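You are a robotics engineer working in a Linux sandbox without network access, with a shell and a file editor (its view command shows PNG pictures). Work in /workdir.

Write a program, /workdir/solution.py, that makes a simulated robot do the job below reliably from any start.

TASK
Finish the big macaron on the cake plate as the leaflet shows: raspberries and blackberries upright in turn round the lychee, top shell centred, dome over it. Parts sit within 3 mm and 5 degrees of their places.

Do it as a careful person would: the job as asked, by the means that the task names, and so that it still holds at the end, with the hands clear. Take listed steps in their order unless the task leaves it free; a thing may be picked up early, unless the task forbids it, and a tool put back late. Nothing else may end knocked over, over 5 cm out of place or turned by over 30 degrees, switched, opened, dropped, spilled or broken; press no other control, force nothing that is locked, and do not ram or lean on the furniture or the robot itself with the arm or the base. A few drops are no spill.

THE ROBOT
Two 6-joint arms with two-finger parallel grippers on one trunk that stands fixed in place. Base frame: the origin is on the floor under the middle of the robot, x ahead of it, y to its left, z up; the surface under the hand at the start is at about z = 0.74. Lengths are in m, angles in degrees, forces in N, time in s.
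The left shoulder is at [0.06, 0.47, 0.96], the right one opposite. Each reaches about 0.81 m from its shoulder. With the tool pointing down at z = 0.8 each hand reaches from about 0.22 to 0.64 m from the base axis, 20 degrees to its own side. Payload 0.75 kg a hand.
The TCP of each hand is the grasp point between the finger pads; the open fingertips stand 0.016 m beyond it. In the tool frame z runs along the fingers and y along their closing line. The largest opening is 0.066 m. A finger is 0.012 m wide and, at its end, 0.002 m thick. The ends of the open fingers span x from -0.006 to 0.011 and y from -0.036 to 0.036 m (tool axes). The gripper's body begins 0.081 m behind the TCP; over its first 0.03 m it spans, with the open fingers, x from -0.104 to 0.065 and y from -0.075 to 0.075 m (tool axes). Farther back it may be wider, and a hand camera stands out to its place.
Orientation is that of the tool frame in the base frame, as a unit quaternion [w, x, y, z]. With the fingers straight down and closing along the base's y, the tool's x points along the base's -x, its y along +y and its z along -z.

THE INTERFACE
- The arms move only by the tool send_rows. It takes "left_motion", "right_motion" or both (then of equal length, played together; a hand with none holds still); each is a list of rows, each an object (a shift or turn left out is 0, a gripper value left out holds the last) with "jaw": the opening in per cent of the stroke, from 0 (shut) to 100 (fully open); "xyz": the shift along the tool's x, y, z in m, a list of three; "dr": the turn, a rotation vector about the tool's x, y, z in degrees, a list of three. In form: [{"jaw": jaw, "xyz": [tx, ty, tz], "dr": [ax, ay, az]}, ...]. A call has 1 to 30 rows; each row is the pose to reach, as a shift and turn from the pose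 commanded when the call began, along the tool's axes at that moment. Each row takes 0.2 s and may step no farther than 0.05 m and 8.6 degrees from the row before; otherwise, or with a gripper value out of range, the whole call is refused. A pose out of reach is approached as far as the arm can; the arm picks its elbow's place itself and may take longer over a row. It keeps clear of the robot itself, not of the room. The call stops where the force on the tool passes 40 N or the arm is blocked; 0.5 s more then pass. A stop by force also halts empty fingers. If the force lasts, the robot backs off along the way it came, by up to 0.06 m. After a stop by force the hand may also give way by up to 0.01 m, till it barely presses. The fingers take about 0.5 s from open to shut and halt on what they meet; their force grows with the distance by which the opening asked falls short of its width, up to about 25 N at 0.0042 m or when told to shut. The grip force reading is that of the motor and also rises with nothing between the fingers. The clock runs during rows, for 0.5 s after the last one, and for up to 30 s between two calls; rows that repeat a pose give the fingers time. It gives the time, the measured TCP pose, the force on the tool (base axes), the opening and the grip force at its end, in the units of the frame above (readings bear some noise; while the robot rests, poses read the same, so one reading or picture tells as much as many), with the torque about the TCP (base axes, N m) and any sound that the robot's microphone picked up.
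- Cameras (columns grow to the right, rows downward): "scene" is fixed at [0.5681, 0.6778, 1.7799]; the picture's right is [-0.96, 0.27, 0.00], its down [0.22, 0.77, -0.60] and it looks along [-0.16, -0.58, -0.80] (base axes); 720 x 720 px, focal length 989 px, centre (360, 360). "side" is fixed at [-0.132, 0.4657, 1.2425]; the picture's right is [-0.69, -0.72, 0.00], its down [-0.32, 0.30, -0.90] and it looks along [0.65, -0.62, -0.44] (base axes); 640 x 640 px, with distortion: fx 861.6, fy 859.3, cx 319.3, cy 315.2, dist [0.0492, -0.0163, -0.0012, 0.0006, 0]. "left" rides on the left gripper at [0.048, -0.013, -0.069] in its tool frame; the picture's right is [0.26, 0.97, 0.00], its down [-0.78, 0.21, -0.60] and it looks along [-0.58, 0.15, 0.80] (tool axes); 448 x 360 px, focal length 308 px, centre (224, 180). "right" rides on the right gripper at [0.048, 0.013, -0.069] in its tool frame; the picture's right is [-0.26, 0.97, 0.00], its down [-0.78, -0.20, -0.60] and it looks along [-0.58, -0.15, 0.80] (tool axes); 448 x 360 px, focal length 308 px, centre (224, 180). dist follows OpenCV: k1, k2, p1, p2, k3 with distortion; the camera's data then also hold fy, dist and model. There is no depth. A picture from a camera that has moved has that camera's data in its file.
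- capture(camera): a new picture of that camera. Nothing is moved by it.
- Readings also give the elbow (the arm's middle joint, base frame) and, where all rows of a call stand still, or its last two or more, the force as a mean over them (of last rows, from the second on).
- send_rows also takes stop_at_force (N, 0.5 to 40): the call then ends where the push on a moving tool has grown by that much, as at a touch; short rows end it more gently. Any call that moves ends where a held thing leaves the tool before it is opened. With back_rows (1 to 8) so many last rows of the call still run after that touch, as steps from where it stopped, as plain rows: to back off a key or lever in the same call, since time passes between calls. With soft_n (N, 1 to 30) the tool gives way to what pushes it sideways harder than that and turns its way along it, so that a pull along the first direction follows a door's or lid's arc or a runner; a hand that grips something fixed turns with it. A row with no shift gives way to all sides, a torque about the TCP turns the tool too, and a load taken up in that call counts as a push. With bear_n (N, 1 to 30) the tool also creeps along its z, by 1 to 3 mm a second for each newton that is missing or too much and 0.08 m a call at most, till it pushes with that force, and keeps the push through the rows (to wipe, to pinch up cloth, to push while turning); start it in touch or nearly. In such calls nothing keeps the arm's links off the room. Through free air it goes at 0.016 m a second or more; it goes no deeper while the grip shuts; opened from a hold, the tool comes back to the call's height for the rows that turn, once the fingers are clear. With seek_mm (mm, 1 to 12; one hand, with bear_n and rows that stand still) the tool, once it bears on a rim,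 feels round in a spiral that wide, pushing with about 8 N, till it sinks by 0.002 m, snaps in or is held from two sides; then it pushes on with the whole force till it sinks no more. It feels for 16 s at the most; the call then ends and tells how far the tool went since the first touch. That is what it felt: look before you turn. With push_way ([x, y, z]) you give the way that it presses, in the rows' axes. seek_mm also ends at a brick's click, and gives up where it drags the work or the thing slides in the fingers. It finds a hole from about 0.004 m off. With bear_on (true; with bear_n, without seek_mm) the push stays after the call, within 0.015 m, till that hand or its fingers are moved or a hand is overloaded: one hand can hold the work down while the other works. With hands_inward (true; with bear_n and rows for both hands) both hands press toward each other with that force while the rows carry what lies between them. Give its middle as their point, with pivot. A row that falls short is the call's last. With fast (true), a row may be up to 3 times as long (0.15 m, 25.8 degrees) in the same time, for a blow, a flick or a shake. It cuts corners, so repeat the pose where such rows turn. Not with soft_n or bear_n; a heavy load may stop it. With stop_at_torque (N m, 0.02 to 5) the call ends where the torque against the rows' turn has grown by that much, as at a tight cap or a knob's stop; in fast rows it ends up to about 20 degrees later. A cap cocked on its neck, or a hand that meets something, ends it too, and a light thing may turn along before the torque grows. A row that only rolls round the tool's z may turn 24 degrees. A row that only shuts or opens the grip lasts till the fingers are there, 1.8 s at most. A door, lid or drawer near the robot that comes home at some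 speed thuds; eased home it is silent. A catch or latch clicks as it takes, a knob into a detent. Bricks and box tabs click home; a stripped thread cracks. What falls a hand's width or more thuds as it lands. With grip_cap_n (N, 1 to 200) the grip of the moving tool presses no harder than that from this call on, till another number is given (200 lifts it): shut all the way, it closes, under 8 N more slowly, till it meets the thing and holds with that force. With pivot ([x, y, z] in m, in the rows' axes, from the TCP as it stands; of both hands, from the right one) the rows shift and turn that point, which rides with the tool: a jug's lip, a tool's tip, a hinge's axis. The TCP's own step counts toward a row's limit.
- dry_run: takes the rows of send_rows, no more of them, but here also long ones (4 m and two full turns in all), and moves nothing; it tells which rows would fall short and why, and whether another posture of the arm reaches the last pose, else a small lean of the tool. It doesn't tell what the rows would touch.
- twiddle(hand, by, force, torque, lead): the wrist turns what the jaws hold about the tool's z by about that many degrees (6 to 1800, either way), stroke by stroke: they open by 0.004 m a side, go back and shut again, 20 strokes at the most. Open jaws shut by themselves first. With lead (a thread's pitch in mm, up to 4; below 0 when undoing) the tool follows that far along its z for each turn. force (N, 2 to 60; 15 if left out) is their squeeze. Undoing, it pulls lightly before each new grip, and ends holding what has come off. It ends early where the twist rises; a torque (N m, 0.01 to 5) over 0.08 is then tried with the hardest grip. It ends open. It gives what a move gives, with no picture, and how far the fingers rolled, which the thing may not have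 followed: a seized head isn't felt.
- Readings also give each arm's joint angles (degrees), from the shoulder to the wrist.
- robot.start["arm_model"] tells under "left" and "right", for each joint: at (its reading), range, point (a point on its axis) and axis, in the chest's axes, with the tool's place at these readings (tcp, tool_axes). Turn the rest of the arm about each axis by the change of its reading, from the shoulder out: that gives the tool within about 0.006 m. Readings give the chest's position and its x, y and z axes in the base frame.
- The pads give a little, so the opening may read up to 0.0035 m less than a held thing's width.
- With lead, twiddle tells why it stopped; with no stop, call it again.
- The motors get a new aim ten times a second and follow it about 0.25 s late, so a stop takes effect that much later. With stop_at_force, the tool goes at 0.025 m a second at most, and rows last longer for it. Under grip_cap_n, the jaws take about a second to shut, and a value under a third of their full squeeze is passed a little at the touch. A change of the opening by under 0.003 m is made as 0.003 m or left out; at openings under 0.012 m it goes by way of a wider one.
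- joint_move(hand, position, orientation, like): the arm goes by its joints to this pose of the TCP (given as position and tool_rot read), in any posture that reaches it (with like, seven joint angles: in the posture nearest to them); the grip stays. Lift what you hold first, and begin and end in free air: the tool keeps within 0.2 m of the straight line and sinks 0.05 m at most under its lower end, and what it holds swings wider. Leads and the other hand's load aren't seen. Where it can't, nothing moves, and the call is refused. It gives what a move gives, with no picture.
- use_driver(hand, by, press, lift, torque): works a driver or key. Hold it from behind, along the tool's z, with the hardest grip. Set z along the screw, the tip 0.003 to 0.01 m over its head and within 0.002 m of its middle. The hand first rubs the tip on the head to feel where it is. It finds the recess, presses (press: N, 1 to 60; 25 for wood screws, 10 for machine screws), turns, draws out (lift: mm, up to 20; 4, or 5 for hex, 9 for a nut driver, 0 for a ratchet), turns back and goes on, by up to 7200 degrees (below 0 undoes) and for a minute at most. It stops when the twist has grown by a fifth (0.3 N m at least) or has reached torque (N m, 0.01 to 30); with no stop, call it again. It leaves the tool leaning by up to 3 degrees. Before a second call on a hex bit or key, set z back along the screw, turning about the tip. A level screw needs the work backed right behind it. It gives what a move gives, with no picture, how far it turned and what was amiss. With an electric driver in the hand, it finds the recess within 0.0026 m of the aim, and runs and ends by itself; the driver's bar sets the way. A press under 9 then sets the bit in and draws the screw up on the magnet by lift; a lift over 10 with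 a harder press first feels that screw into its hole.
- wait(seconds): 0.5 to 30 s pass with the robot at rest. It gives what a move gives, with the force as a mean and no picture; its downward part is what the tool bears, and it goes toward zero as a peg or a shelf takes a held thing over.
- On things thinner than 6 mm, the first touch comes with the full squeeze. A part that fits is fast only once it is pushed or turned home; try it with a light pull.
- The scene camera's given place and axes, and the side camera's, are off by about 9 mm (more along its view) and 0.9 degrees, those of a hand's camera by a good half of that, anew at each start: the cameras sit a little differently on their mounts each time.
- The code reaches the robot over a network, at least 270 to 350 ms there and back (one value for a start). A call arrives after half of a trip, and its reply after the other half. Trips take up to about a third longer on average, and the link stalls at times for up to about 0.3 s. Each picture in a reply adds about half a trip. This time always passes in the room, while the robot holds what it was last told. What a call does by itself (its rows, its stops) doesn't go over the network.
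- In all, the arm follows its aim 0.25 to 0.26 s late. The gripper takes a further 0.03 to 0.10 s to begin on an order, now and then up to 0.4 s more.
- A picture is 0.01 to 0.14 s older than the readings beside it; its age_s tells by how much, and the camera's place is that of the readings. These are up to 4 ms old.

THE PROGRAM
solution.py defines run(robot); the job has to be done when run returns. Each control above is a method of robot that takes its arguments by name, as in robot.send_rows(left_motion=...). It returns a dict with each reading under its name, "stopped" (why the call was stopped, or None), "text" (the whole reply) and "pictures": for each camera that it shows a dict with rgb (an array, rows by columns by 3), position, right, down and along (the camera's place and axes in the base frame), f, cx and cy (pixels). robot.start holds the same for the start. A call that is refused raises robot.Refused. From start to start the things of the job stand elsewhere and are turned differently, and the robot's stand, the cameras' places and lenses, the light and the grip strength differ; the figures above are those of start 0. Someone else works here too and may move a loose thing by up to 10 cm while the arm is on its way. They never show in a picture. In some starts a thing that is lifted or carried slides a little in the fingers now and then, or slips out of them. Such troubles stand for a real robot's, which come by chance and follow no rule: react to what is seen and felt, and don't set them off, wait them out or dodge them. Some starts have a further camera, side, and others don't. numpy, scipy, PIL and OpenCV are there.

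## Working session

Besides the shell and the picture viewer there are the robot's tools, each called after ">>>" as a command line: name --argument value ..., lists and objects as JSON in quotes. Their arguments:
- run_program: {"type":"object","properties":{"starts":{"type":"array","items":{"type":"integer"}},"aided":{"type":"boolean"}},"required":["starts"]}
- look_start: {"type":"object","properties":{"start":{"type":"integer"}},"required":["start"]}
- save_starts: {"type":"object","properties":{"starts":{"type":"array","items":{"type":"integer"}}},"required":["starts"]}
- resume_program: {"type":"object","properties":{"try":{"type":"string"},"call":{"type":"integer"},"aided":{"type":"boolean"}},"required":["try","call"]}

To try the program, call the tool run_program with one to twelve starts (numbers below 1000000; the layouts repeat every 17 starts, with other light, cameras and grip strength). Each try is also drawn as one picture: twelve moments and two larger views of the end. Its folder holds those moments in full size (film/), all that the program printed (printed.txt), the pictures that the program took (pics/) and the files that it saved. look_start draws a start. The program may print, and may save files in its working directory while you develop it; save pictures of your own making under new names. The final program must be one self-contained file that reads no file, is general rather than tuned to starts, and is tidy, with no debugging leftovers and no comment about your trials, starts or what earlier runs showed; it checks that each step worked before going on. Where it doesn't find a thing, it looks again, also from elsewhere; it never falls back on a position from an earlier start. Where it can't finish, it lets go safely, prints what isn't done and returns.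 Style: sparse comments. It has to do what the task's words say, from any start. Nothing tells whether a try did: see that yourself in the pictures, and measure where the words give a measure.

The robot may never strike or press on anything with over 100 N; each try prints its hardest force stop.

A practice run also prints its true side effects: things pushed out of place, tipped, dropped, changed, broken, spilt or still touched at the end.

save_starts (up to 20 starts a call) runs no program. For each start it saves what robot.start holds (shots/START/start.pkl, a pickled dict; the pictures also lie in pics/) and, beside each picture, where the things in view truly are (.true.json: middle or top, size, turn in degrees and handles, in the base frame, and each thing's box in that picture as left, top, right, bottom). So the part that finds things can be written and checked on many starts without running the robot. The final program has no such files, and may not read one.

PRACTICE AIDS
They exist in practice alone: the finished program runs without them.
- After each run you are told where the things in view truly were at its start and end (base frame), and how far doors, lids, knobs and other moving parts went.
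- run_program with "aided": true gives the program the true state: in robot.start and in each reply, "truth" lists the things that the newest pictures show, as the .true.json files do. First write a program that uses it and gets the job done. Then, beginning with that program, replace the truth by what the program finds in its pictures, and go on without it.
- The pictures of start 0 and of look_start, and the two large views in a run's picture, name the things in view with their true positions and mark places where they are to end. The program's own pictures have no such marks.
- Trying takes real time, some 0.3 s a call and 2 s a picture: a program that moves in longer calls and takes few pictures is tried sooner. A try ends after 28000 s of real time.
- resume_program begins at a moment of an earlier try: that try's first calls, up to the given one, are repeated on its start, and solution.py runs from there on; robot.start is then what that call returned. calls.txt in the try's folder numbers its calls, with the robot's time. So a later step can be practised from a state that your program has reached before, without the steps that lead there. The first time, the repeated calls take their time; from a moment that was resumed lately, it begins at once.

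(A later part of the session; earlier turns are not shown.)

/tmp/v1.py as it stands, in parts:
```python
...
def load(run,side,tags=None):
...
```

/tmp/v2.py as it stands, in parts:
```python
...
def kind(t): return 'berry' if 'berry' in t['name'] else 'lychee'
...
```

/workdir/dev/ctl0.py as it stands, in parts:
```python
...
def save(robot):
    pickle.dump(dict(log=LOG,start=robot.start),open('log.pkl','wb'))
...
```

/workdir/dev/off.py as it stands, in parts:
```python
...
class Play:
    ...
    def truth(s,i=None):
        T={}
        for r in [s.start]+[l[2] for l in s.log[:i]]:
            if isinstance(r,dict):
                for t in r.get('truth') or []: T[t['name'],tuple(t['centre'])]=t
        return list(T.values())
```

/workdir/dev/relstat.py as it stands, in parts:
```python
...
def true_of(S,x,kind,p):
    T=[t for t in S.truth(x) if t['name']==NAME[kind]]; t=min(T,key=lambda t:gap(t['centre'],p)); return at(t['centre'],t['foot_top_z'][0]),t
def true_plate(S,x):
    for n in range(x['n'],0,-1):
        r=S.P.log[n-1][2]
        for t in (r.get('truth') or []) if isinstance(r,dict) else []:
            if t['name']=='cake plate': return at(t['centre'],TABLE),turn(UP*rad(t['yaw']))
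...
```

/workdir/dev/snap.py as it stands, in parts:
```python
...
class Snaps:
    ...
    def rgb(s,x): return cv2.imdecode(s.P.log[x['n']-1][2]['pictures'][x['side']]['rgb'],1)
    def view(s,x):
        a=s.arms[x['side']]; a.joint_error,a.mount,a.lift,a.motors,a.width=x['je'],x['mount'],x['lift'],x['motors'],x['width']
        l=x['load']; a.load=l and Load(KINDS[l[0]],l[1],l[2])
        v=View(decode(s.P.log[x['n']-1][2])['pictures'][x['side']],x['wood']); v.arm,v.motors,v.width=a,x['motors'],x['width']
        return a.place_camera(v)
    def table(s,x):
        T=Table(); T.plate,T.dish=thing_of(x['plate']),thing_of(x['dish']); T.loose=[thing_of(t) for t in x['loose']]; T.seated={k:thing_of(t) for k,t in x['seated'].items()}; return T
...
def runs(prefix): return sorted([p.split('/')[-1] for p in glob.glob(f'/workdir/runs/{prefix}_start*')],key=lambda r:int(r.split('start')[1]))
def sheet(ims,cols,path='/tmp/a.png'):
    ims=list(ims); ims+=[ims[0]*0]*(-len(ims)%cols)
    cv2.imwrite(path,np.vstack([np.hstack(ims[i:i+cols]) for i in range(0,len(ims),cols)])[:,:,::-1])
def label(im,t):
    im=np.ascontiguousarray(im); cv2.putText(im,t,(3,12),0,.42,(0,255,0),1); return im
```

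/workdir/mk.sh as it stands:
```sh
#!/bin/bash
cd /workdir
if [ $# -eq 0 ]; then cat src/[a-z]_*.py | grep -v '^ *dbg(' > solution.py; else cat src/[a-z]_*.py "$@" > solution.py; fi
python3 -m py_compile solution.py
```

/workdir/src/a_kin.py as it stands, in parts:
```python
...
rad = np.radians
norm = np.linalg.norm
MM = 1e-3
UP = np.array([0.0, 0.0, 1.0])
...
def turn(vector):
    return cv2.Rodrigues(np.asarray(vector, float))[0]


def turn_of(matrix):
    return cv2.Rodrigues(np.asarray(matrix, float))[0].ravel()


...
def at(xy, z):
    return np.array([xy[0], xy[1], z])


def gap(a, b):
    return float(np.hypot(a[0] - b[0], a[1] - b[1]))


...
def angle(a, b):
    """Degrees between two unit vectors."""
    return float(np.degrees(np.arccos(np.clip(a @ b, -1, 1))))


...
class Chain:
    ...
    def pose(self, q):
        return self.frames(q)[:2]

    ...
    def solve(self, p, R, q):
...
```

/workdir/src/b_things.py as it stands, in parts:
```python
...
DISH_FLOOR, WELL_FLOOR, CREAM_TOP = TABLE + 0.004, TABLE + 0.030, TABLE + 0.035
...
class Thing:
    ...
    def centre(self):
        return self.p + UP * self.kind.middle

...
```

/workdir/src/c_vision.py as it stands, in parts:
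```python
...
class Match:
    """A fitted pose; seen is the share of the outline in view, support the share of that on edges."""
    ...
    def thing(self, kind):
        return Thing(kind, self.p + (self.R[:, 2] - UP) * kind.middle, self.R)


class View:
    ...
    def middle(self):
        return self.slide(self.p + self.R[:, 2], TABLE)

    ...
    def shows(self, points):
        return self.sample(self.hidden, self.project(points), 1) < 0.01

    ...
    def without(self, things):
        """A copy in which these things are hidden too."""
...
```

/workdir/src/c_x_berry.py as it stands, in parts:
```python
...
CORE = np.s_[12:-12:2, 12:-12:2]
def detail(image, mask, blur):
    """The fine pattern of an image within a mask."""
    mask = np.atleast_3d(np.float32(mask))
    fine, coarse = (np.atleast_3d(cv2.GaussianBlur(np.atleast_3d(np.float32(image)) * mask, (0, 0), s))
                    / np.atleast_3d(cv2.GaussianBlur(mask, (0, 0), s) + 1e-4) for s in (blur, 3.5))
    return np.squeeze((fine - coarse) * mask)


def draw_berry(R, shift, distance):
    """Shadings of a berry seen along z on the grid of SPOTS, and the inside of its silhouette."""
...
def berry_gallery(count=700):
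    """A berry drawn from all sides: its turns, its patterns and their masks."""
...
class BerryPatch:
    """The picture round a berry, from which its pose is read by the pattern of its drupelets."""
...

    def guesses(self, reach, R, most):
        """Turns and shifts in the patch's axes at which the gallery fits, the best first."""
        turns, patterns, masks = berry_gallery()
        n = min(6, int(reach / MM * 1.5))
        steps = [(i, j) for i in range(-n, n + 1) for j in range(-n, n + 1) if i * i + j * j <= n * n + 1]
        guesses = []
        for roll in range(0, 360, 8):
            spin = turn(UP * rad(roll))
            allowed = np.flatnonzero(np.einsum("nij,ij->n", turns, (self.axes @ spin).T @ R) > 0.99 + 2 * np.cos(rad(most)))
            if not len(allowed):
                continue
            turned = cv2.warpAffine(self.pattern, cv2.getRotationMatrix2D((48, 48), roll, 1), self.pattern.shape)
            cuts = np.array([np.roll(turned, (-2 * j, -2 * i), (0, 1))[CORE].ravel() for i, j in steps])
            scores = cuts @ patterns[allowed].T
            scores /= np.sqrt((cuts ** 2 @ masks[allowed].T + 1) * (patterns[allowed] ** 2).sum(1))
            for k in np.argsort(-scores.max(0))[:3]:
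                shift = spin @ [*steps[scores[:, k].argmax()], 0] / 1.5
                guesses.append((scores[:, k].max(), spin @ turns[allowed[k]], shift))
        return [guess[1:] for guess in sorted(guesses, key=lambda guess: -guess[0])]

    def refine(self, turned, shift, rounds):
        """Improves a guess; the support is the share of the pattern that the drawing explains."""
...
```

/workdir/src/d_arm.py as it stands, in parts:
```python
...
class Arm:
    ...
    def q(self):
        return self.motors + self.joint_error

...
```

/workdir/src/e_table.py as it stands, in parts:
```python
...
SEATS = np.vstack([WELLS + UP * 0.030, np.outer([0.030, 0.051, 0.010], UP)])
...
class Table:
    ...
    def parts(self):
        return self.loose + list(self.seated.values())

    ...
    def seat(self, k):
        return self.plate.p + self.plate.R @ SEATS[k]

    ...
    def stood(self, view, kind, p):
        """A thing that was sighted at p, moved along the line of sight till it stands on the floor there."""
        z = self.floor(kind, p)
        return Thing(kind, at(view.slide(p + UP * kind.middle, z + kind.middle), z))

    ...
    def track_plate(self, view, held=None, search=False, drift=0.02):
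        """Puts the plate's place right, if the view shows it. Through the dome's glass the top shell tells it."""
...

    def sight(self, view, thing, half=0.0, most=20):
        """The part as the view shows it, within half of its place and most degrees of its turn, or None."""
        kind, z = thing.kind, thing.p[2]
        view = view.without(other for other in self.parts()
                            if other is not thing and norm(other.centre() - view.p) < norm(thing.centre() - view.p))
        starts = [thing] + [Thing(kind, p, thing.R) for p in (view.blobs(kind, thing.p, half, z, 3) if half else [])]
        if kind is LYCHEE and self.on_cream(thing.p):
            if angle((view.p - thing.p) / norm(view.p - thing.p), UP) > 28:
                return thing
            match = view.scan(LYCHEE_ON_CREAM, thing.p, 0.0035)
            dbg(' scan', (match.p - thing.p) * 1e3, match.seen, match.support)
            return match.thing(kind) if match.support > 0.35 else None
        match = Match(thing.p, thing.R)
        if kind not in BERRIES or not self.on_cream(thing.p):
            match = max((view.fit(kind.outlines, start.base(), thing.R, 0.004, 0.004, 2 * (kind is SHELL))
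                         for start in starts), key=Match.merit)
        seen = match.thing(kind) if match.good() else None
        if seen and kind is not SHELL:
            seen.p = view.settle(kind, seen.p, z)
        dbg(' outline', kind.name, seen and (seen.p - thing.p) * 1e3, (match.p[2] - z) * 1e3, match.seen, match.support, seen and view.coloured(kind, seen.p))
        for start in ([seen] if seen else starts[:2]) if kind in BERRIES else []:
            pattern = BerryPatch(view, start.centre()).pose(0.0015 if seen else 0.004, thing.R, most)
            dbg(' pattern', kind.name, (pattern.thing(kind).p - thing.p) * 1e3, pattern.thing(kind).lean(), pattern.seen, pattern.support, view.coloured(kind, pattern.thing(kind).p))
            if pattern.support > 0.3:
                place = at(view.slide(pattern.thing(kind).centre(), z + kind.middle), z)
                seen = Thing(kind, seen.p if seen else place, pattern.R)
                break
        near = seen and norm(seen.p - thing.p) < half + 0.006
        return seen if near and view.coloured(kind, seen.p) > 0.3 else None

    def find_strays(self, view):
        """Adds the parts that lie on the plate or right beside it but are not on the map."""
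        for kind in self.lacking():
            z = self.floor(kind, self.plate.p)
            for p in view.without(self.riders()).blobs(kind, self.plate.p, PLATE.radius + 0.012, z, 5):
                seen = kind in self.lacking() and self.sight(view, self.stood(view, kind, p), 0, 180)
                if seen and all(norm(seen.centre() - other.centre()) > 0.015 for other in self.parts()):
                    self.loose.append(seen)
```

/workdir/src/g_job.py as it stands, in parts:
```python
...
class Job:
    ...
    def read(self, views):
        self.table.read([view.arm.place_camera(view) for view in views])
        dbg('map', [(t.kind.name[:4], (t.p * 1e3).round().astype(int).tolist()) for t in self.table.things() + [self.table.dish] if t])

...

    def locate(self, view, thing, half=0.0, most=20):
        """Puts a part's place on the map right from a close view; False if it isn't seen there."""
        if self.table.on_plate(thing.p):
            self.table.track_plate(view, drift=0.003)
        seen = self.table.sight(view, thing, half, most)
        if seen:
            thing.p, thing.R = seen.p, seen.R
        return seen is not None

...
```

```bash
cd /workdir && cat > dev/p2.py <<'E'
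exec(open('/workdir/dev/relstat.py').read().split("if __name__")[0])
def dbg(*a): pass
data=[]
for run in sys.argv[1:]:
    S=Snaps(run)
    for x in S.snaps:
        if x['load'] or not x['seated'] or 9 in x['seated']: continue
        v=S.view(x); T=S.table(x)
        if gap(v.middle(),T.plate.p)>.1 or v.p[2]-.77>.25: continue
        tp,tR=true_plate(S,x)
        if not T.track_plate(v,search=True): continue
        tt={}
        for k,part in T.seated.items():
            if k>7: continue
            tr,t=true_of(S,x,part.kind.name,tp+T.seat(k)-T.plate.p); tt[k]=t
            part.p=at(T.plate.p+tr-tp,WELL_FLOOR)
        for k,part in T.seated.items():
            if k>7 or gap(part.p,T.seat(k))>.012: continue
            if not v.shows(part.centre()[None])[0]: continue
            vv=v.without(o for o in T.parts() if o is not part and norm(o.centre()-v.p)<norm(part.centre()-v.p))
            B=BerryPatch(vv,part.centre()+np.r_[np.random.uniform(-1,1,2),0]*1.5e-3)
            data.append(dict(run=run,n=x['n'],k=k,kind=part.kind.name,t=tt[k],B=B.__dict__,true=part.centre(),cam=v.p))
pickle.dump(data,open('/tmp/patches.pkl','wb')); print(len(data))
E
python3 dev/p2.py 014_start0 014_start3 $(cd runs; ls -d 013_*)
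cat > dev/p3.py <<'E'
exec(open('/workdir/dev/snap.py').read())
data=pickle.load(open('/tmp/patches.pkl','rb'))
def mk(d):
    B=BerryPatch.__new__(BerryPatch); B.__dict__.update(d['B']); return B
def state(B,m):
    turned=B.axes.T@m.R; return turned,B.axes.T@((m.p-B.centre)/MM+m.R[:,2]*10)
rows=[]
for d in data[int(sys.argv[1])::2]:
    B=mk(d); t0=time.time(); m=B.pose(.004); t1=time.time()-t0
    m5=B.refine(*state(B,m),5)
    turned,shift=state(B,m); D=B.axes.T@turn(np.cross(m.R[:,2],UP)/max(norm(np.cross(m.R[:,2],UP)),1e-9)*rad(angle(m.R[:,2],UP)))@B.axes
    mu=B.refine(D@turned,shift+(np.eye(3)-D)@[0,0,-7],0); mu2=B.refine(D@turned,shift+(np.eye(3)-D)@[0,0,-7],3)
    def err(m):
        c=m.p+m.R[:,2]*.01; c=d['cam']+(c-d['cam'])*(d['true'][2]-d['cam'][2])/(c[2]-d['cam'][2]); return gap(c,d['true'])*1e3
    rows.append([d['t']['tilt'],d['B']['distance'],m.seen,t1]+[z for q in (m,m5,mu,mu2) for z in (angle(q.R[:,2],UP),q.support,err(q))])
np.save(f'/tmp/p3_{sys.argv[1]}.npy',rows)
E
(OMP_NUM_THREADS=1 python3 dev/p3.py 0 & OMP_NUM_THREADS=1 python3 dev/p3.py 1; wait)
python3 - <<'E'
import numpy as np
np.set_printoptions(precision=2,suppress=True,linewidth=200)
A=np.vstack([np.load(f'/tmp/p3_{i}.npy') for i in (0,1)])
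U=A[(A[:,0]<3)&(A[:,5]>.3)]; print(len(A),len(U),(A[:,0]<3).sum(),A[:,3].mean())
for name,c in(('m',4),('m5',7),('mu',10),('mu2',13)): print(name,'lean',np.percentile(U[:,c],[50,90,97,100]),'sup',np.percentile(U[:,c+1],[0,10,50]),'err',np.percentile(U[:,c+2],[50,90,97,100]))
print(A[A[:,0]>=3])
E
```

```text
358
358 316 316 0.6283552287011173
m lean [  2.17   4.81   7.59 153.21] sup [0.3  0.47 0.6 ] err [0.77 1.49 1.88 5.39]
m5 lean [  2.16   4.79   7.37 147.93] sup [0.29 0.49 0.62] err [0.73 1.33 1.77 6.21]
mu lean [0. 0. 0. 0.] sup [0.02 0.44 0.59] err [ 0.62  1.17  1.44 10.19]
mu2 lean [1.88 4.11 5.48 7.3 ] sup [0.06 0.49 0.62] err [ 0.69  1.32  1.65 11.02]
[[ 63.   121.89   1.     0.59  59.66   0.65   0.18  60.49   0.66   0.12   0.     0.03   6.78   6.28   0.04   6.19]
 [ 22.   120.93   1.     0.64  20.83   0.65   1.95  20.97   0.67   1.98   0.     0.17   0.71  14.71   0.59   0.96]
 [ 23.   122.17   1.     0.71  22.26   0.61   1.19  21.29   0.62   0.93   0.     0.09   1.71  15.61   0.53   0.47]
 [ 23.   137.11   0.74   0.72  23.03   0.66   1.38  22.69   0.66   1.25   0.     0.09   1.81  16.35   0.56   1.22]
 [ 65.   126.11   1.     0.69  67.36   0.61   1.07  67.42   0.63   1.2    0.     0.03   7.2   12.83   0.13   6.06]
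 [ 23.   173.32   1.     0.66  21.4    0.55   1.66  22.55   0.51   1.85   0.     0.13   1.69   8.46   0.3    1.11]
 [ 65.   164.46   0.99   0.65  60.22   0.49   0.46  60.92   0.52   0.25   0.     0.1    8.95   3.9    0.12   9.71]
 [ 23.   163.28   0.93   0.58  21.17   0.68   1.14  20.57   0.66   1.26   0.     0.06   1.65   5.06   0.34   2.29]
 [ 65.   150.13   1.     0.61  67.83   0.65   1.17  66.11   0.64   1.02   0.     0.02   7.01   3.48   0.04   7.7 ]
 [ 23.   178.21   1.     0.59  20.82   0.49   2.25  24.78   0.5    2.74   0.     0.19   1.53   8.76   0.24   1.21]
 [ 65.   174.83   0.97   0.61  65.59   0.5    1.76  64.76   0.63   1.14   0.     0.04  10.1    3.97   0.06  10.12]
 [ 23.   164.73   1.     0.61  21.5    0.57   1.13  21.58   0.57   1.19   0.     0.07   1.74  16.41   0.5    0.85]
 [ 65.   158.28   1.     0.61  67.63   0.61   1.1   69.04   0.6    1.21   0.     0.01   6.53   1.8    0.06   5.77]
 [ 23.   169.87   1.     0.62  22.55   0.52   1.71  23.96   0.49   1.84   0.     0.1    1.56  11.15   0.33   0.69]
 [ 65.   162.61   1.     0.59  65.2    0.59   0.42  67.63   0.59   0.78   0.     0.03   7.54   8.21   0.08   6.87]
 [ 23.   209.34   1.     0.61  18.97   0.61   0.77  19.79   0.63   0.94   0.     0.17   2.1   15.79   0.56   0.63]
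 [ 65.   201.42   1.     0.61  63.65   0.63   0.68  64.51   0.65   0.7    0.     0.02   6.76   3.55   0.08   6.61]
 [ 21.   157.64   0.68   0.64  21.12   0.68   0.9   19.16   0.69   1.17   0.     0.25   4.15   9.04   0.55   2.97]
 [ 21.   122.11   1.     0.63  23.6    0.66   1.15  21.1    0.69   0.74   0.     0.05   1.69  10.51   0.35   1.33]
 [ 22.   124.65   1.     0.67  22.08   0.59   2.46  20.79   0.58   2.41   0.     0.03   3.03   5.95   0.3    3.  ]
 [ 22.   115.7    0.81   0.65  19.25   0.53   1.09  20.1    0.6    1.41   0.     0.16   2.16   7.79   0.43   1.51]
 [ 63.   142.52   1.     0.71  62.03   0.63   1.55  61.44   0.66   1.61   0.     0.03   4.54   5.47   0.05   5.  ]
 [ 22.   150.43   1.     0.62  22.48   0.63   2.62  20.89   0.65   2.32   0.     0.03   3.65   1.11   0.12   3.52]
 [ 63.   143.78   1.     0.62  65.14   0.63   0.61  64.38   0.69   0.34   0.     0.03   8.16   7.07   0.12   7.44]
 [ 22.   163.11   0.99   0.63  19.42   0.7    2.46  17.35   0.71   2.42   0.     0.14   5.01  11.88   0.67   3.68]
 [ 63.   141.33   0.99   0.65  62.78   0.61   1.78  62.12   0.61   1.64   0.     0.01   7.86   5.43   0.05   7.77]
 [ 22.   141.21   1.     0.65  20.37   0.56   2.34  19.36   0.58   2.36   0.     0.1    1.97  10.02   0.34   2.32]
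 [ 63.   151.45   1.     0.62  60.71   0.68   1.57  62.71   0.71   1.14   0.     0.06   8.     4.36   0.11   8.04]
 [ 22.   150.92   1.     0.59  23.09   0.64   2.2   21.97   0.66   1.91   0.     0.09   2.78  10.06   0.42   2.28]
 [ 63.   149.13   1.     0.61  62.34   0.7    0.06  60.77   0.7    0.15   0.     0.03   6.66   2.31   0.03   6.82]
 [ 22.   153.25   1.     0.57  23.18   0.65   1.05  21.21   0.67   1.03   0.     0.2    2.24  18.29   0.62   1.02]
 [ 63.   155.37   1.     0.58  60.97   0.71   0.25  60.61   0.72   0.18   0.     0.04   6.07   9.61   0.06   4.94]
 [ 22.   190.54   1.     0.61  20.55   0.62   2.13  20.63   0.64   2.11   0.     0.11   3.02  14.16   0.54   2.45]
 [ 63.   188.67   1.     0.62  62.27   0.7    0.13  61.2    0.69   0.22   0.     0.04   6.77   1.27   0.05   6.83]
 [ 23.   141.77   1.     0.63  23.59   0.55   2.2   23.43   0.62   2.01   0.     0.16   1.66  16.01   0.44   0.8 ]
 [ 21.   131.86   1.     0.63  19.4    0.68   0.51  20.15   0.7    0.51   0.     0.04   2.24  14.24   0.5    1.26]
 [ 21.   139.8    1.     0.67  19.08   0.63   1.88  20.34   0.68   1.9    0.     0.18   0.75  17.9    0.65   1.5 ]
 [ 21.   142.75   1.     0.65  15.04   0.45   1.12  17.39   0.48   1.46   0.     0.2    1.24  10.52   0.43   1.07]
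 [ 21.   144.65   1.     0.61  22.14   0.67   2.06  20.66   0.69   1.93   0.     0.03   2.34   9.     0.25   2.78]
 [ 21.   148.75   1.     0.62  20.9    0.65   1.18  20.28   0.69   1.     0.     0.22   1.75  17.03   0.67   0.91]
 [ 21.   152.46   1.     0.61  20.48   0.66   0.95  20.65   0.67   0.9    0.     0.23   1.71  16.37   0.64   0.7 ]
 [ 21.   186.13   1.     0.6   20.68   0.68   0.87  19.39   0.69   0.74   0.     0.19   1.63  16.72   0.64   0.57]]
```

```bash
cd /workdir && python3 - <<'E'
s=open('src/c_x_berry.py').read()
a=s.index('    def guesses(');
s=s[:a]+'''    def guesses(self, reach, allow):
        """Turns and shifts in the patch's axes at which the gallery fits, the best first."""
        turns, patterns, masks = berry_gallery()
        n = min(6, int(reach / MM * 1.5))
        steps = [(i, j) for i in range(-n, n + 1) for j in range(-n, n + 1) if i * i + j * j <= n * n + 1]
        guesses, chosen = [], []
        for roll in range(0, 360, 8):
            spin = turn(UP * rad(roll))
            allowed = np.flatnonzero(allow(self.axes @ spin @ turns))
            if not len(allowed):
                continue
            turned = cv2.warpAffine(self.pattern, cv2.getRotationMatrix2D((48, 48), roll, 1), self.pattern.shape)
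            cuts = np.array([np.roll(turned, (-2 * j, -2 * i), (0, 1))[CORE].ravel() for i, j in steps])
            scores = cuts @ patterns[allowed].T
            scores /= np.sqrt((cuts ** 2 @ masks[allowed].T + 1) * (patterns[allowed] ** 2).sum(1))
            for k in np.argsort(-scores.max(0))[:3]:
                shift = spin @ [*steps[scores[:, k].argmax()], 0] / 1.5
                guesses.append((scores[:, k].max(), spin @ turns[allowed[k]], shift))
        for _, turned, shift in sorted(guesses, key=lambda guess: -guess[0]):
            if len(chosen) < 14 and all(norm(turn_of(turned @ other.T)) > 0.2 for other, _ in chosen):
                chosen.append((turned, shift))
        return chosen

    def refine(self, turned, shift, axes, rounds):
        """Improves a guess by shifts and turns about the axes; support is how much of the pattern it explains."""
        nudges = np.vstack([np.c_[np.diag([0.25, 0.25, 3]), np.zeros((3, 3))], np.c_[0 * axes, 0.035 * axes]])
        for left in range(rounds, -1, -1):
            shadings, inside = draw_berry(turned, shift, self.distance)
            mask = inside & self.shown
            if mask.sum() < 500:
                return Match(self.centre, np.eye(3))
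            shadings, seen = detail(shadings, mask, 1.1)[mask], detail(self.pattern, mask, 0.3)[mask]
            weights = np.linalg.lstsq(shadings, seen, rcond=None)[0]
            miss = seen - shadings @ weights
            if left:
                more, less = (np.dstack([draw_berry(turn(x[3:]) @ turned, shift + x[:3], self.distance)[0] @ weights
                                         for x in way * nudges]) for way in (1, -1))
                J = detail(more - less, mask, 1.1)[mask] / 2
                step = np.linalg.solve(J.T @ J + np.diag(1 + 10 * nudges[:, 2]), J.T @ miss) @ nudges
                turned, shift = turn(step[3:]) @ turned, shift + step[:3]
        R = self.axes @ turned
        return Match(self.centre + (self.axes @ shift - R[:, 2] * 10) * MM, R, mask.sum() / inside.sum(),
                     1 - miss.var() / (seen.var() + 1e-9))

    def best(self, guesses, axes, count):
        guesses = sorted(guesses, key=lambda guess: -self.refine(*guess, axes, 0).support)[:count]
        return max([self.refine(*guess, axes, 2) for guess in guesses], default=Match(self.centre, np.eye(3)),
                   key=lambda match: match.support * match.seen ** 0.5)

    def pose(self, reach):
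        """The berry within reach of the patch's middle: upright, unless another pose fits clearly better."""
        up, guesses = self.axes[2], []
        for turned, shift in self.guesses(reach, lambda turns: turns[:, 2, 2] > np.cos(rad(8))):
            righting = turn(np.cross(turned[:, 2], up))
            guesses.append((righting @ turned, shift + 7 * (righting[:, 2] - UP)))
        upright = self.best(guesses, up[None], 2)
        if upright.support > 0.5:
            return upright
        leaning = self.best(self.guesses(reach, lambda turns: turns[:, 2, 2] < np.cos(rad(8))), np.eye(3), 3)
        return leaning if leaning.support > upright.support + 0.12 else upright


'''
open('src/c_x_berry.py','w').write(s)
E
cat > dev/p3.py <<'E'
exec(open('/workdir/dev/snap.py').read())
data=pickle.load(open('/tmp/patches.pkl','rb'))
def mk(d):
    B=BerryPatch.__new__(BerryPatch); B.__dict__.update(d['B']); return B
rows=[]; berry_gallery()
_best=BerryPatch.best
def best(s,*a):
    m=_best(s,*a); L.append(m); return m
BerryPatch.best=best
for i,d in list(enumerate(data))[int(sys.argv[1])::2]:
    L=[]; B=mk(d); t0=time.time(); m=B.pose(.004); t1=time.time()-t0
    def err(m):
        c=m.p+m.R[:,2]*.01; c=d['cam']+(c-d['cam'])*(d['true'][2]-d['cam'][2])/(c[2]-d['cam'][2]); return gap(c,d['true'])*1e3
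    rows.append([d['t']['tilt'],d['B']['distance'],m.seen,t1]+[z for q in (m,L[0],L[-1]) for z in (angle(q.R[:,2],UP),q.support,err(q))]+[i])
np.save(f'/tmp/p3_{sys.argv[1]}.npy',rows)
E
(OMP_NUM_THREADS=1 python3 dev/p3.py 0 & OMP_NUM_THREADS=1 python3 dev/p3.py 1; wait)
cat > /tmp/s.py <<'E'
import numpy as np
np.set_printoptions(precision=2,suppress=True,linewidth=200)
A=np.vstack([np.load(f'/tmp/p3_{i}.npy') for i in (0,1)])
U=A[(A[:,0]<3)]; print(len(A),len(U),A[:,3].mean())
for name,c in(('m',4),): print(name,'lean',np.percentile(U[:,c],[50,90,97,100]),'sup',np.percentile(U[:,c+1],[0,3,10,50]),'err',np.percentile(U[:,c+2],[50,90,97,100]))
print(U[(U[:,4]>1)|(U[:,6]>2)|(U[:,5]<.36)])
L=A[A[:,0]>=3]; print(np.sort(L[:,8])[-10:], np.sort(L[:,11]-L[:,8])[:8], np.sort(L[:,4])[:6], np.sort(L[:,5])[:5])
E
python3 /tmp/s.py
```

```text
358 316 0.37391290784548115
m lean [ 0.    0.02  0.02 14.82] sup [0.34 0.41 0.47 0.6 ] err [0.65 1.16 1.33 4.09]
[[  0.   175.76   0.99   0.84   0.     0.34   1.4    0.     0.34   1.4    2.78   0.36   1.35   2.  ]
 [  0.   168.51   1.     0.78   0.     0.34   0.86   0.     0.34   0.86  12.19   0.29   1.54  42.  ]
 [  0.   175.48   0.9    0.77  11.96   0.41   1.92   0.     0.28   0.37  11.96   0.41   1.92  96.  ]
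 [  0.   116.99   0.68   0.81  14.82   0.36   4.09   0.01   0.23   1.78  14.82   0.36   4.09  85.  ]
 [  0.   139.91   1.     0.83   2.38   0.58   1.1    0.01   0.41   0.66   2.38   0.58   1.1  159.  ]]
[0.3  0.3  0.3  0.31 0.32 0.32 0.33 0.34 0.34 0.38] [0.14 0.21 0.21 0.3  0.3  0.3  0.31 0.33] [14.96 19.06 19.08 19.39 19.44 19.5 ] [0.45 0.49 0.5  0.5  0.52]
```

```bash
cd /workdir && python3 - <<'E'
import re
s=open('src/c_x_berry.py').read()
s=s.replace('''        return leaning if leaning.support > upright.support + 0.12 else upright
''','''        lead = leaning.support - upright.support
        if lead < 0.06 or angle(leaning.R[:, 2], UP) < 8:
            return upright
        return leaning if lead > 0.14 else Match(self.centre, np.eye(3))
''')
open('src/c_x_berry.py','w').write(s)
s=open('src/e_table.py').read()
s=s.replace('def sight(self, view, thing, half=0.0, most=20):','def sight(self, view, thing, half=0.0):').replace('within half of its place and most degrees of its turn, or None','within half of its place, or None').replace('0.004, thing.R, most)','0.004)').replace('self.stood(view, kind, p), 0, 180)','self.stood(view, kind, p))')
open('src/e_table.py','w').write(s)
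s=open('src/g_job.py').read()
s=s.replace(', 180)',')').replace('half=0.0, most=20','half=0.0').replace('half, most)','half)')
open('src/g_job.py','w').write(s)
E
grep -n "most\b" src/e_table.py src/g_job.py
cat > dev/p4.py <<'E'
exec(open('/workdir/dev/relstat.py').read().split("if __name__")[0])
out={}
for pre in sys.argv[1:]:
  for run in runs(pre):
    S=Snaps(run); 
    for x in S.snaps[::-1]:
        T=S.truth(x); P=[t for t in T if t['name']=='cake plate']
        if P and sum('berry' in t['name'] and gap(t['centre'],P[0]['centre'])<.05 for t in T)>=7: break
    c=np.array(P[0]['centre'])
    for t in T:
        d=np.array(t['centre'])-c
        if t['name'] in ('raspberry','blackberry','peeled lychee') and norm(d[:2])<.06:
            out.setdefault((pre,t['name'][-5:]),[]).append((round(min(gap(turn(UP*rad(P[0]['yaw']))@SEATS[k],d) for k in range(9))*1e3,1),t['tilt'],round(t['foot_top_z'][0]*1e3)))
for k,v in out.items(): print(k,sorted(v)[-16:])
E
python3 dev/p4.py 012 013
```

```text
src/e_table.py:135:        """Sightings of one kind over all views, the most trustworthy first."""
src/g_job.py:87:        for rough in view.find(PLATE, self.table.plate.p, 0.12, TABLE, rise=0.01, most=2)[:1]:
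('012', 'berry') [(1.5, 0, 770), (1.5, 0, 770), (1.5, 0, 770), (1.5, 0, 770), (1.5, 0, 770), (1.5, 0, 770), (1.5, 0, 770), (1.6, 0, 770), (1.6, 0, 770), (1.6, 0, 770), (1.7, 0, 770), (1.9, 0, 770), (2.0, 0, 770), (2.1, 0, 770), (2.2, 0, 770), (2.5, 0, 770)]
('012', 'ychee') [(0.0, 0, 770), (0.0, 0, 770), (1.0, 0, 770), (1.0, 0, 770), (1.4, 0, 770), (1.4, 0, 770), (2.0, 0, 770), (2.0, 0, 770), (2.0, 0, 770), (2.2, 0, 770), (2.8, 0, 770)]
('013', 'berry') [(1.1, 0, 770), (1.2, 0, 770), (1.2, 0, 770), (1.2, 0, 770), (1.2, 23, 768), (1.3, 0, 770), (1.3, 0, 770), (1.3, 22, 768), (1.5, 0, 770), (1.6, 0, 770), (1.6, 21, 768), (1.8, 0, 770), (2.0, 0, 770), (2.1, 0, 770), (4.6, 63, 764), (4.7, 65, 766)]
('013', 'ychee') [(2.2, 0, 770), (2.2, 0, 770), (2.2, 0, 770)]
```

```bash
cd /workdir && sed -n 332,350p runs/014_start0/dbg.txt | cut -c1-200; python3 - <<'E'
exec(open('/workdir/dev/snap.py').read())
S=Snaps('014_start0')
for n in range(342,356):
    name,kw,r=S.P.log[n-1]
    print(n,name,len(kw.get('right_motion',[])),r.get('right_position'),r.get('right_contact_force'),r.get('right_grip_width'),[ (t['centre']) for t in r.get('truth',[]) if t['name']=='cake plate'])
sheet([label(S.rgb(S.by[n]),str(n)) for n in (343,345,348,350,354,357)],3)
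E
```

```text
[340 793s] plan 8.393 right blackberry [ 0.5039 -0.0571  0.772 ] 5 pick [  5.069 -17.062  12.      0.012] put [  2.825 -11.245  12.      0.007] seat 2 [ 0.5057 -0.0581  0.77  ]
[343 806s]  plate [ 0.3569  0.3874 -0.1956] 0.323 0.35 0.8889
[343 806s]  outline blackberry None 0 0 0 None
[343 806s]  pattern blackberry [ 0.704   0.5252 -0.947 ] 0.6694 1 0.6619126 0.9863
[345 810s]  plate [-0.0043  0.0596 -0.4592] 1.042 0.2333 0.9048
[345 810s]  outline blackberry None 0 0 0 None
[345 810s]  pattern blackberry [ 0.5563 -0.2644 -1.2522] 0.888 0.9987 0.63924885 0.9982
[348 814s]  plate [-0.0991  0.2895  0.244 ] 0.08846 0.2111 0.9211
[348 814s]  outline blackberry None 0 0 0 None
[348 814s]  pattern blackberry [ 1.3642  0.24   -1.3087] 2.774 0.9982 0.5990119 0.9918
[348 814s]  closed 0.0175 [ 0.4891 -0.4579  3.7223] 2.774
[350 817s]  plate [ 0.0355 -0.0609  0.218 ] -0.03811 0.2278 0.9024
[350 817s]  outline blackberry None 0 0 0 None
[350 817s]  pattern blackberry [ 1.2024 -0.6984 -1.2905] 0.2022 0.9986 0.65816915 0.9242
[354 824s]  plate [-0.092  -0.1868  0.2862] 0.4539 0.2222 0.9
[354 824s]  outline blackberry None 0 0 0 None
[354 824s]  pattern blackberry [ 0.1705 -0.6959  0.8185] 1.355 0.9715 0.6373552 0.97
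[354 824s]  closed 0.0178 [-0.2133  0.1357  0.5358] 1.355
[357 829s]  in hand [ 0.029  -0.1853  0.2064] 0.7292 0.8571 0.0178
342 send_rows 4 [0.496, -0.0558, 0.8198] [-0.7, -1.4, -0.7] 0.0304 [[0.491, -0.088, 0.757]]
343 capture 0 None None None [[0.491, -0.088, 0.757]]
344 send_rows 9 [0.5036, -0.056, 0.7951] [-0.3, -0.1, -1.4] 0.0304 [[0.491, -0.088, 0.757]]
345 capture 0 None None None [[0.491, -0.088, 0.757]]
346 send_rows 4 [0.5027, -0.0549, 0.795] [-2.1, -2.2, -0.2] 0.0304 [[0.491, -0.088, 0.757]]
347 send_rows 2 [0.5027, -0.0543, 0.7974] [-1.6, -2.4, -0.5] 0.0175 [[0.492, -0.088, 0.757]]
348 capture 0 None None None [[0.492, -0.088, 0.757]]
349 send_rows 2 [0.5028, -0.0544, 0.7976] [1.5, 1.4, 0.1] 0.0304 [[0.492, -0.088, 0.757]]
350 capture 0 None None None [[0.492, -0.088, 0.757]]
351 send_rows 5 [0.5035, -0.0545, 0.796] [0.6, 0.9, -0.8] 0.0304 [[0.492, -0.088, 0.757]]
352 send_rows 5 [0.5032, -0.0546, 0.7947] [1.7, 2.5, -0.4] 0.0304 [[0.492, -0.088, 0.757]]
353 send_rows 2 [0.5027, -0.0549, 0.7943] [-1.8, -2.4, 0.1] 0.0178 [[0.492, -0.088, 0.757]]
354 capture 0 None None None [[0.492, -0.088, 0.757]]
355 send_rows 6 [0.5029, -0.0538, 0.8234] [1.3, 1.2, -0.1] 0.0178 [[0.492, -0.088, 0.757]]
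```

View /tmp/a.png

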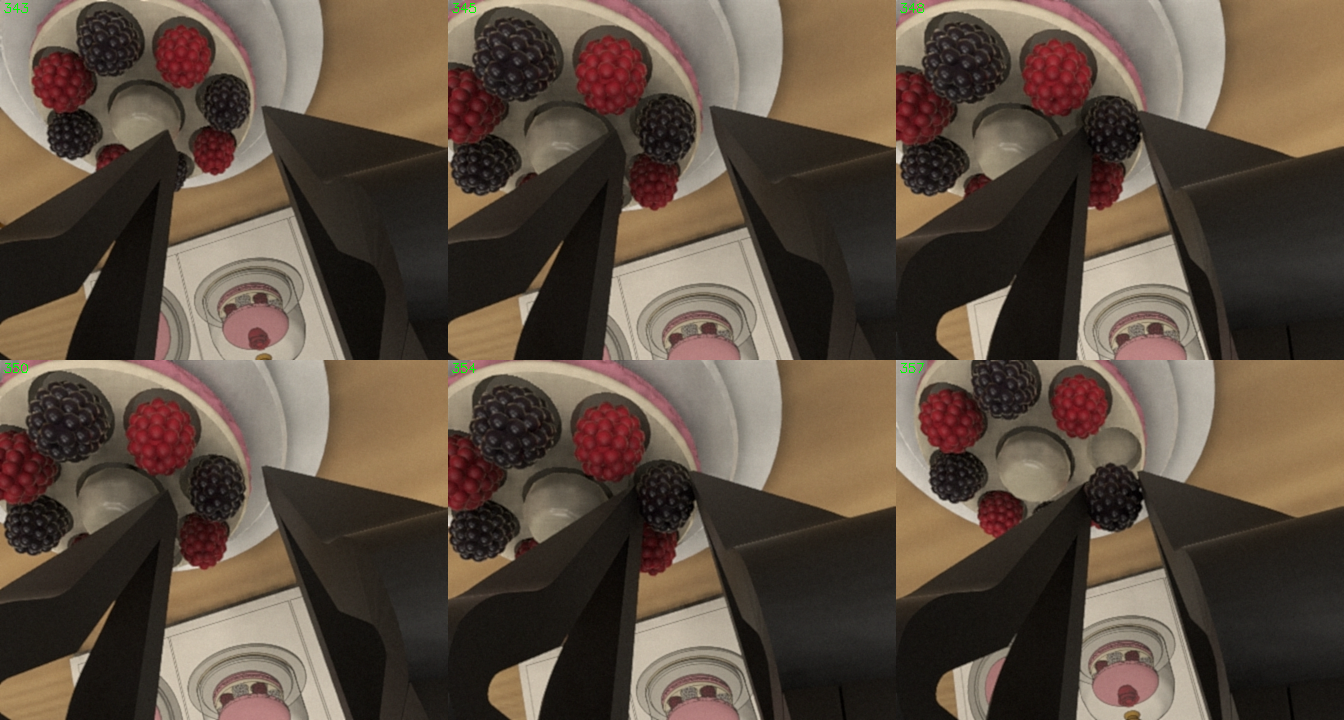

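```bash
cd /workdir && ls runs/014_start0 && sed -i 's/^PLAY = .*/PLAY = {RASPBERRY: (4.0, 8), BLACKBERRY: (4.0, 8), LYCHEE: (2.8, 5), SHELL: (2.0, 3.5), DOME: (2.2, 5)}/' src/g_job.py && sed -n 395,400p runs/014_start0/dbg.txt | cut -c1-200; grep -B4 -A1 -E "sits (9|10)" runs/014_start3/dbg.txt | cut -c1-160; cat dev/moved.py; ./mk.sh dev/dbg.py
```

```text
calls.txt
dbg.txt
film
film.png
log.pkl
pics
printed.txt
solution.py
[380 882s]  plate [0.9791 0.1189 0.01  ] -0.004515 0.125 1
[382 885s]  down [-0.1554 -0.4291  1.9908] 2.5 
[386 896s]  plate [-0.1072  0.2369  0.2336] -0.411 0.4062 1
[386 896s]  outline top shell [-0.633   0.1668 -0.7063] -0.7057 0.9911 0.9009 1
[386 896s]   sits 9 top shell 0.8334 0.6869
[386 896s] TRUTH rasp 0.5 t0 z770; blac 2.4 t0 z770; rasp 0.5 t0 z770; blac 0.9 t0 z770; rasp 1.2 t0 z770; blac 0.1 t0 z770; rasp 1.2 t0 z770; blac 0.1 t0 z770; peel 0.0 t0 z770; rose 1.0 t0 z791
[298 726s]  plate [0.0606 0.1799 0.237 ] 0.009797 0.1375 1
[302 732s]  down [0.1904 0.3143 2.2069] 2.5 
[308 752s]  plate [-0.4175  0.042  -0.092 ] -0.3558 0.4062 1
[308 752s]  outline top shell [-2.0794 -0.8462  0.4711] 0.4722 1 0.8304 1
[308 752s]   sits 9 top shell 1.961 0.9606
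[308 752s] TRUTH rasp 0.7 t0 z770; blac 1.4 t0 z770; rasp 0.7 t0 z770; blac 0.9 t0 z770; rasp 0.7 t0 z770; blac 2.3 t0 z770; rasp 0.5 t0 z770; blac 0.1 t0 z770;
--
[321 783s]  plate [0.4888 0.8025 0.191 ] 6.113e-10 0.5278 0.7368
[324 787s]  down [ 0.3368 -0.231   2.0538] 1.5 
[328 794s]  plate [-0.1893 -1.0044  0.0955] -9.004e-11 1 0.8611
[328 794s]  outline dome [0.0147 0.3168 0.3436] 1.844 1 0.875 0.9703
[328 794s]   sits 10 dome 0.3617 0
[328 794s] TRUTH rasp 0.7 t0 z770; blac 1.4 t0 z770; rasp 0.7 t0 z770; blac 0.9 t0 z770; rasp 0.7 t0 z770; blac 2.3 t0 z770; rasp 0.5 t0 z770; blac 0.1 t0 z770;
exec(open('/workdir/dev/snap.py').read())
# things that jump while no hand is near them
for pre in sys.argv[1:]:
  for run in runs(pre):
    try: d=pickle.load(open(f'/workdir/runs/{run}/log.pkl','rb'))
    except Exception: continue
    last={}; tips=[]
    for n,(name,kw,r) in enumerate([('start',{},d['start'])]+d['log']):
        if not isinstance(r,dict): continue
        tips.append([r.get(s+'_position',[9,9,9]) for s in('left','right')])
        for t in r.get('truth') or []:
            if 'berry' in t['name']: continue
            k=t['name']
            if k in last:
                n0,t0,i0=last[k]; 
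                near=min(norm(np.array(p)-t0['centre']) for ps in tips[i0:] for p in ps)
                if gap(t0['centre'],t['centre'])>.004 and near>{'cake dome':.075}.get(k,.03) or k in('cake plate','fruit dish','shell saucer') and (gap(t0['centre'],t['centre'])>.002):
                    print(run,n0,n,k,t0['centre'],'->',t['centre'],'yaw',t0['yaw'],t['yaw'],'d %.0f'%(1e3*gap(t0['centre'],t['centre'])))
            last[k]=(n,t,len(tips)-1)
```

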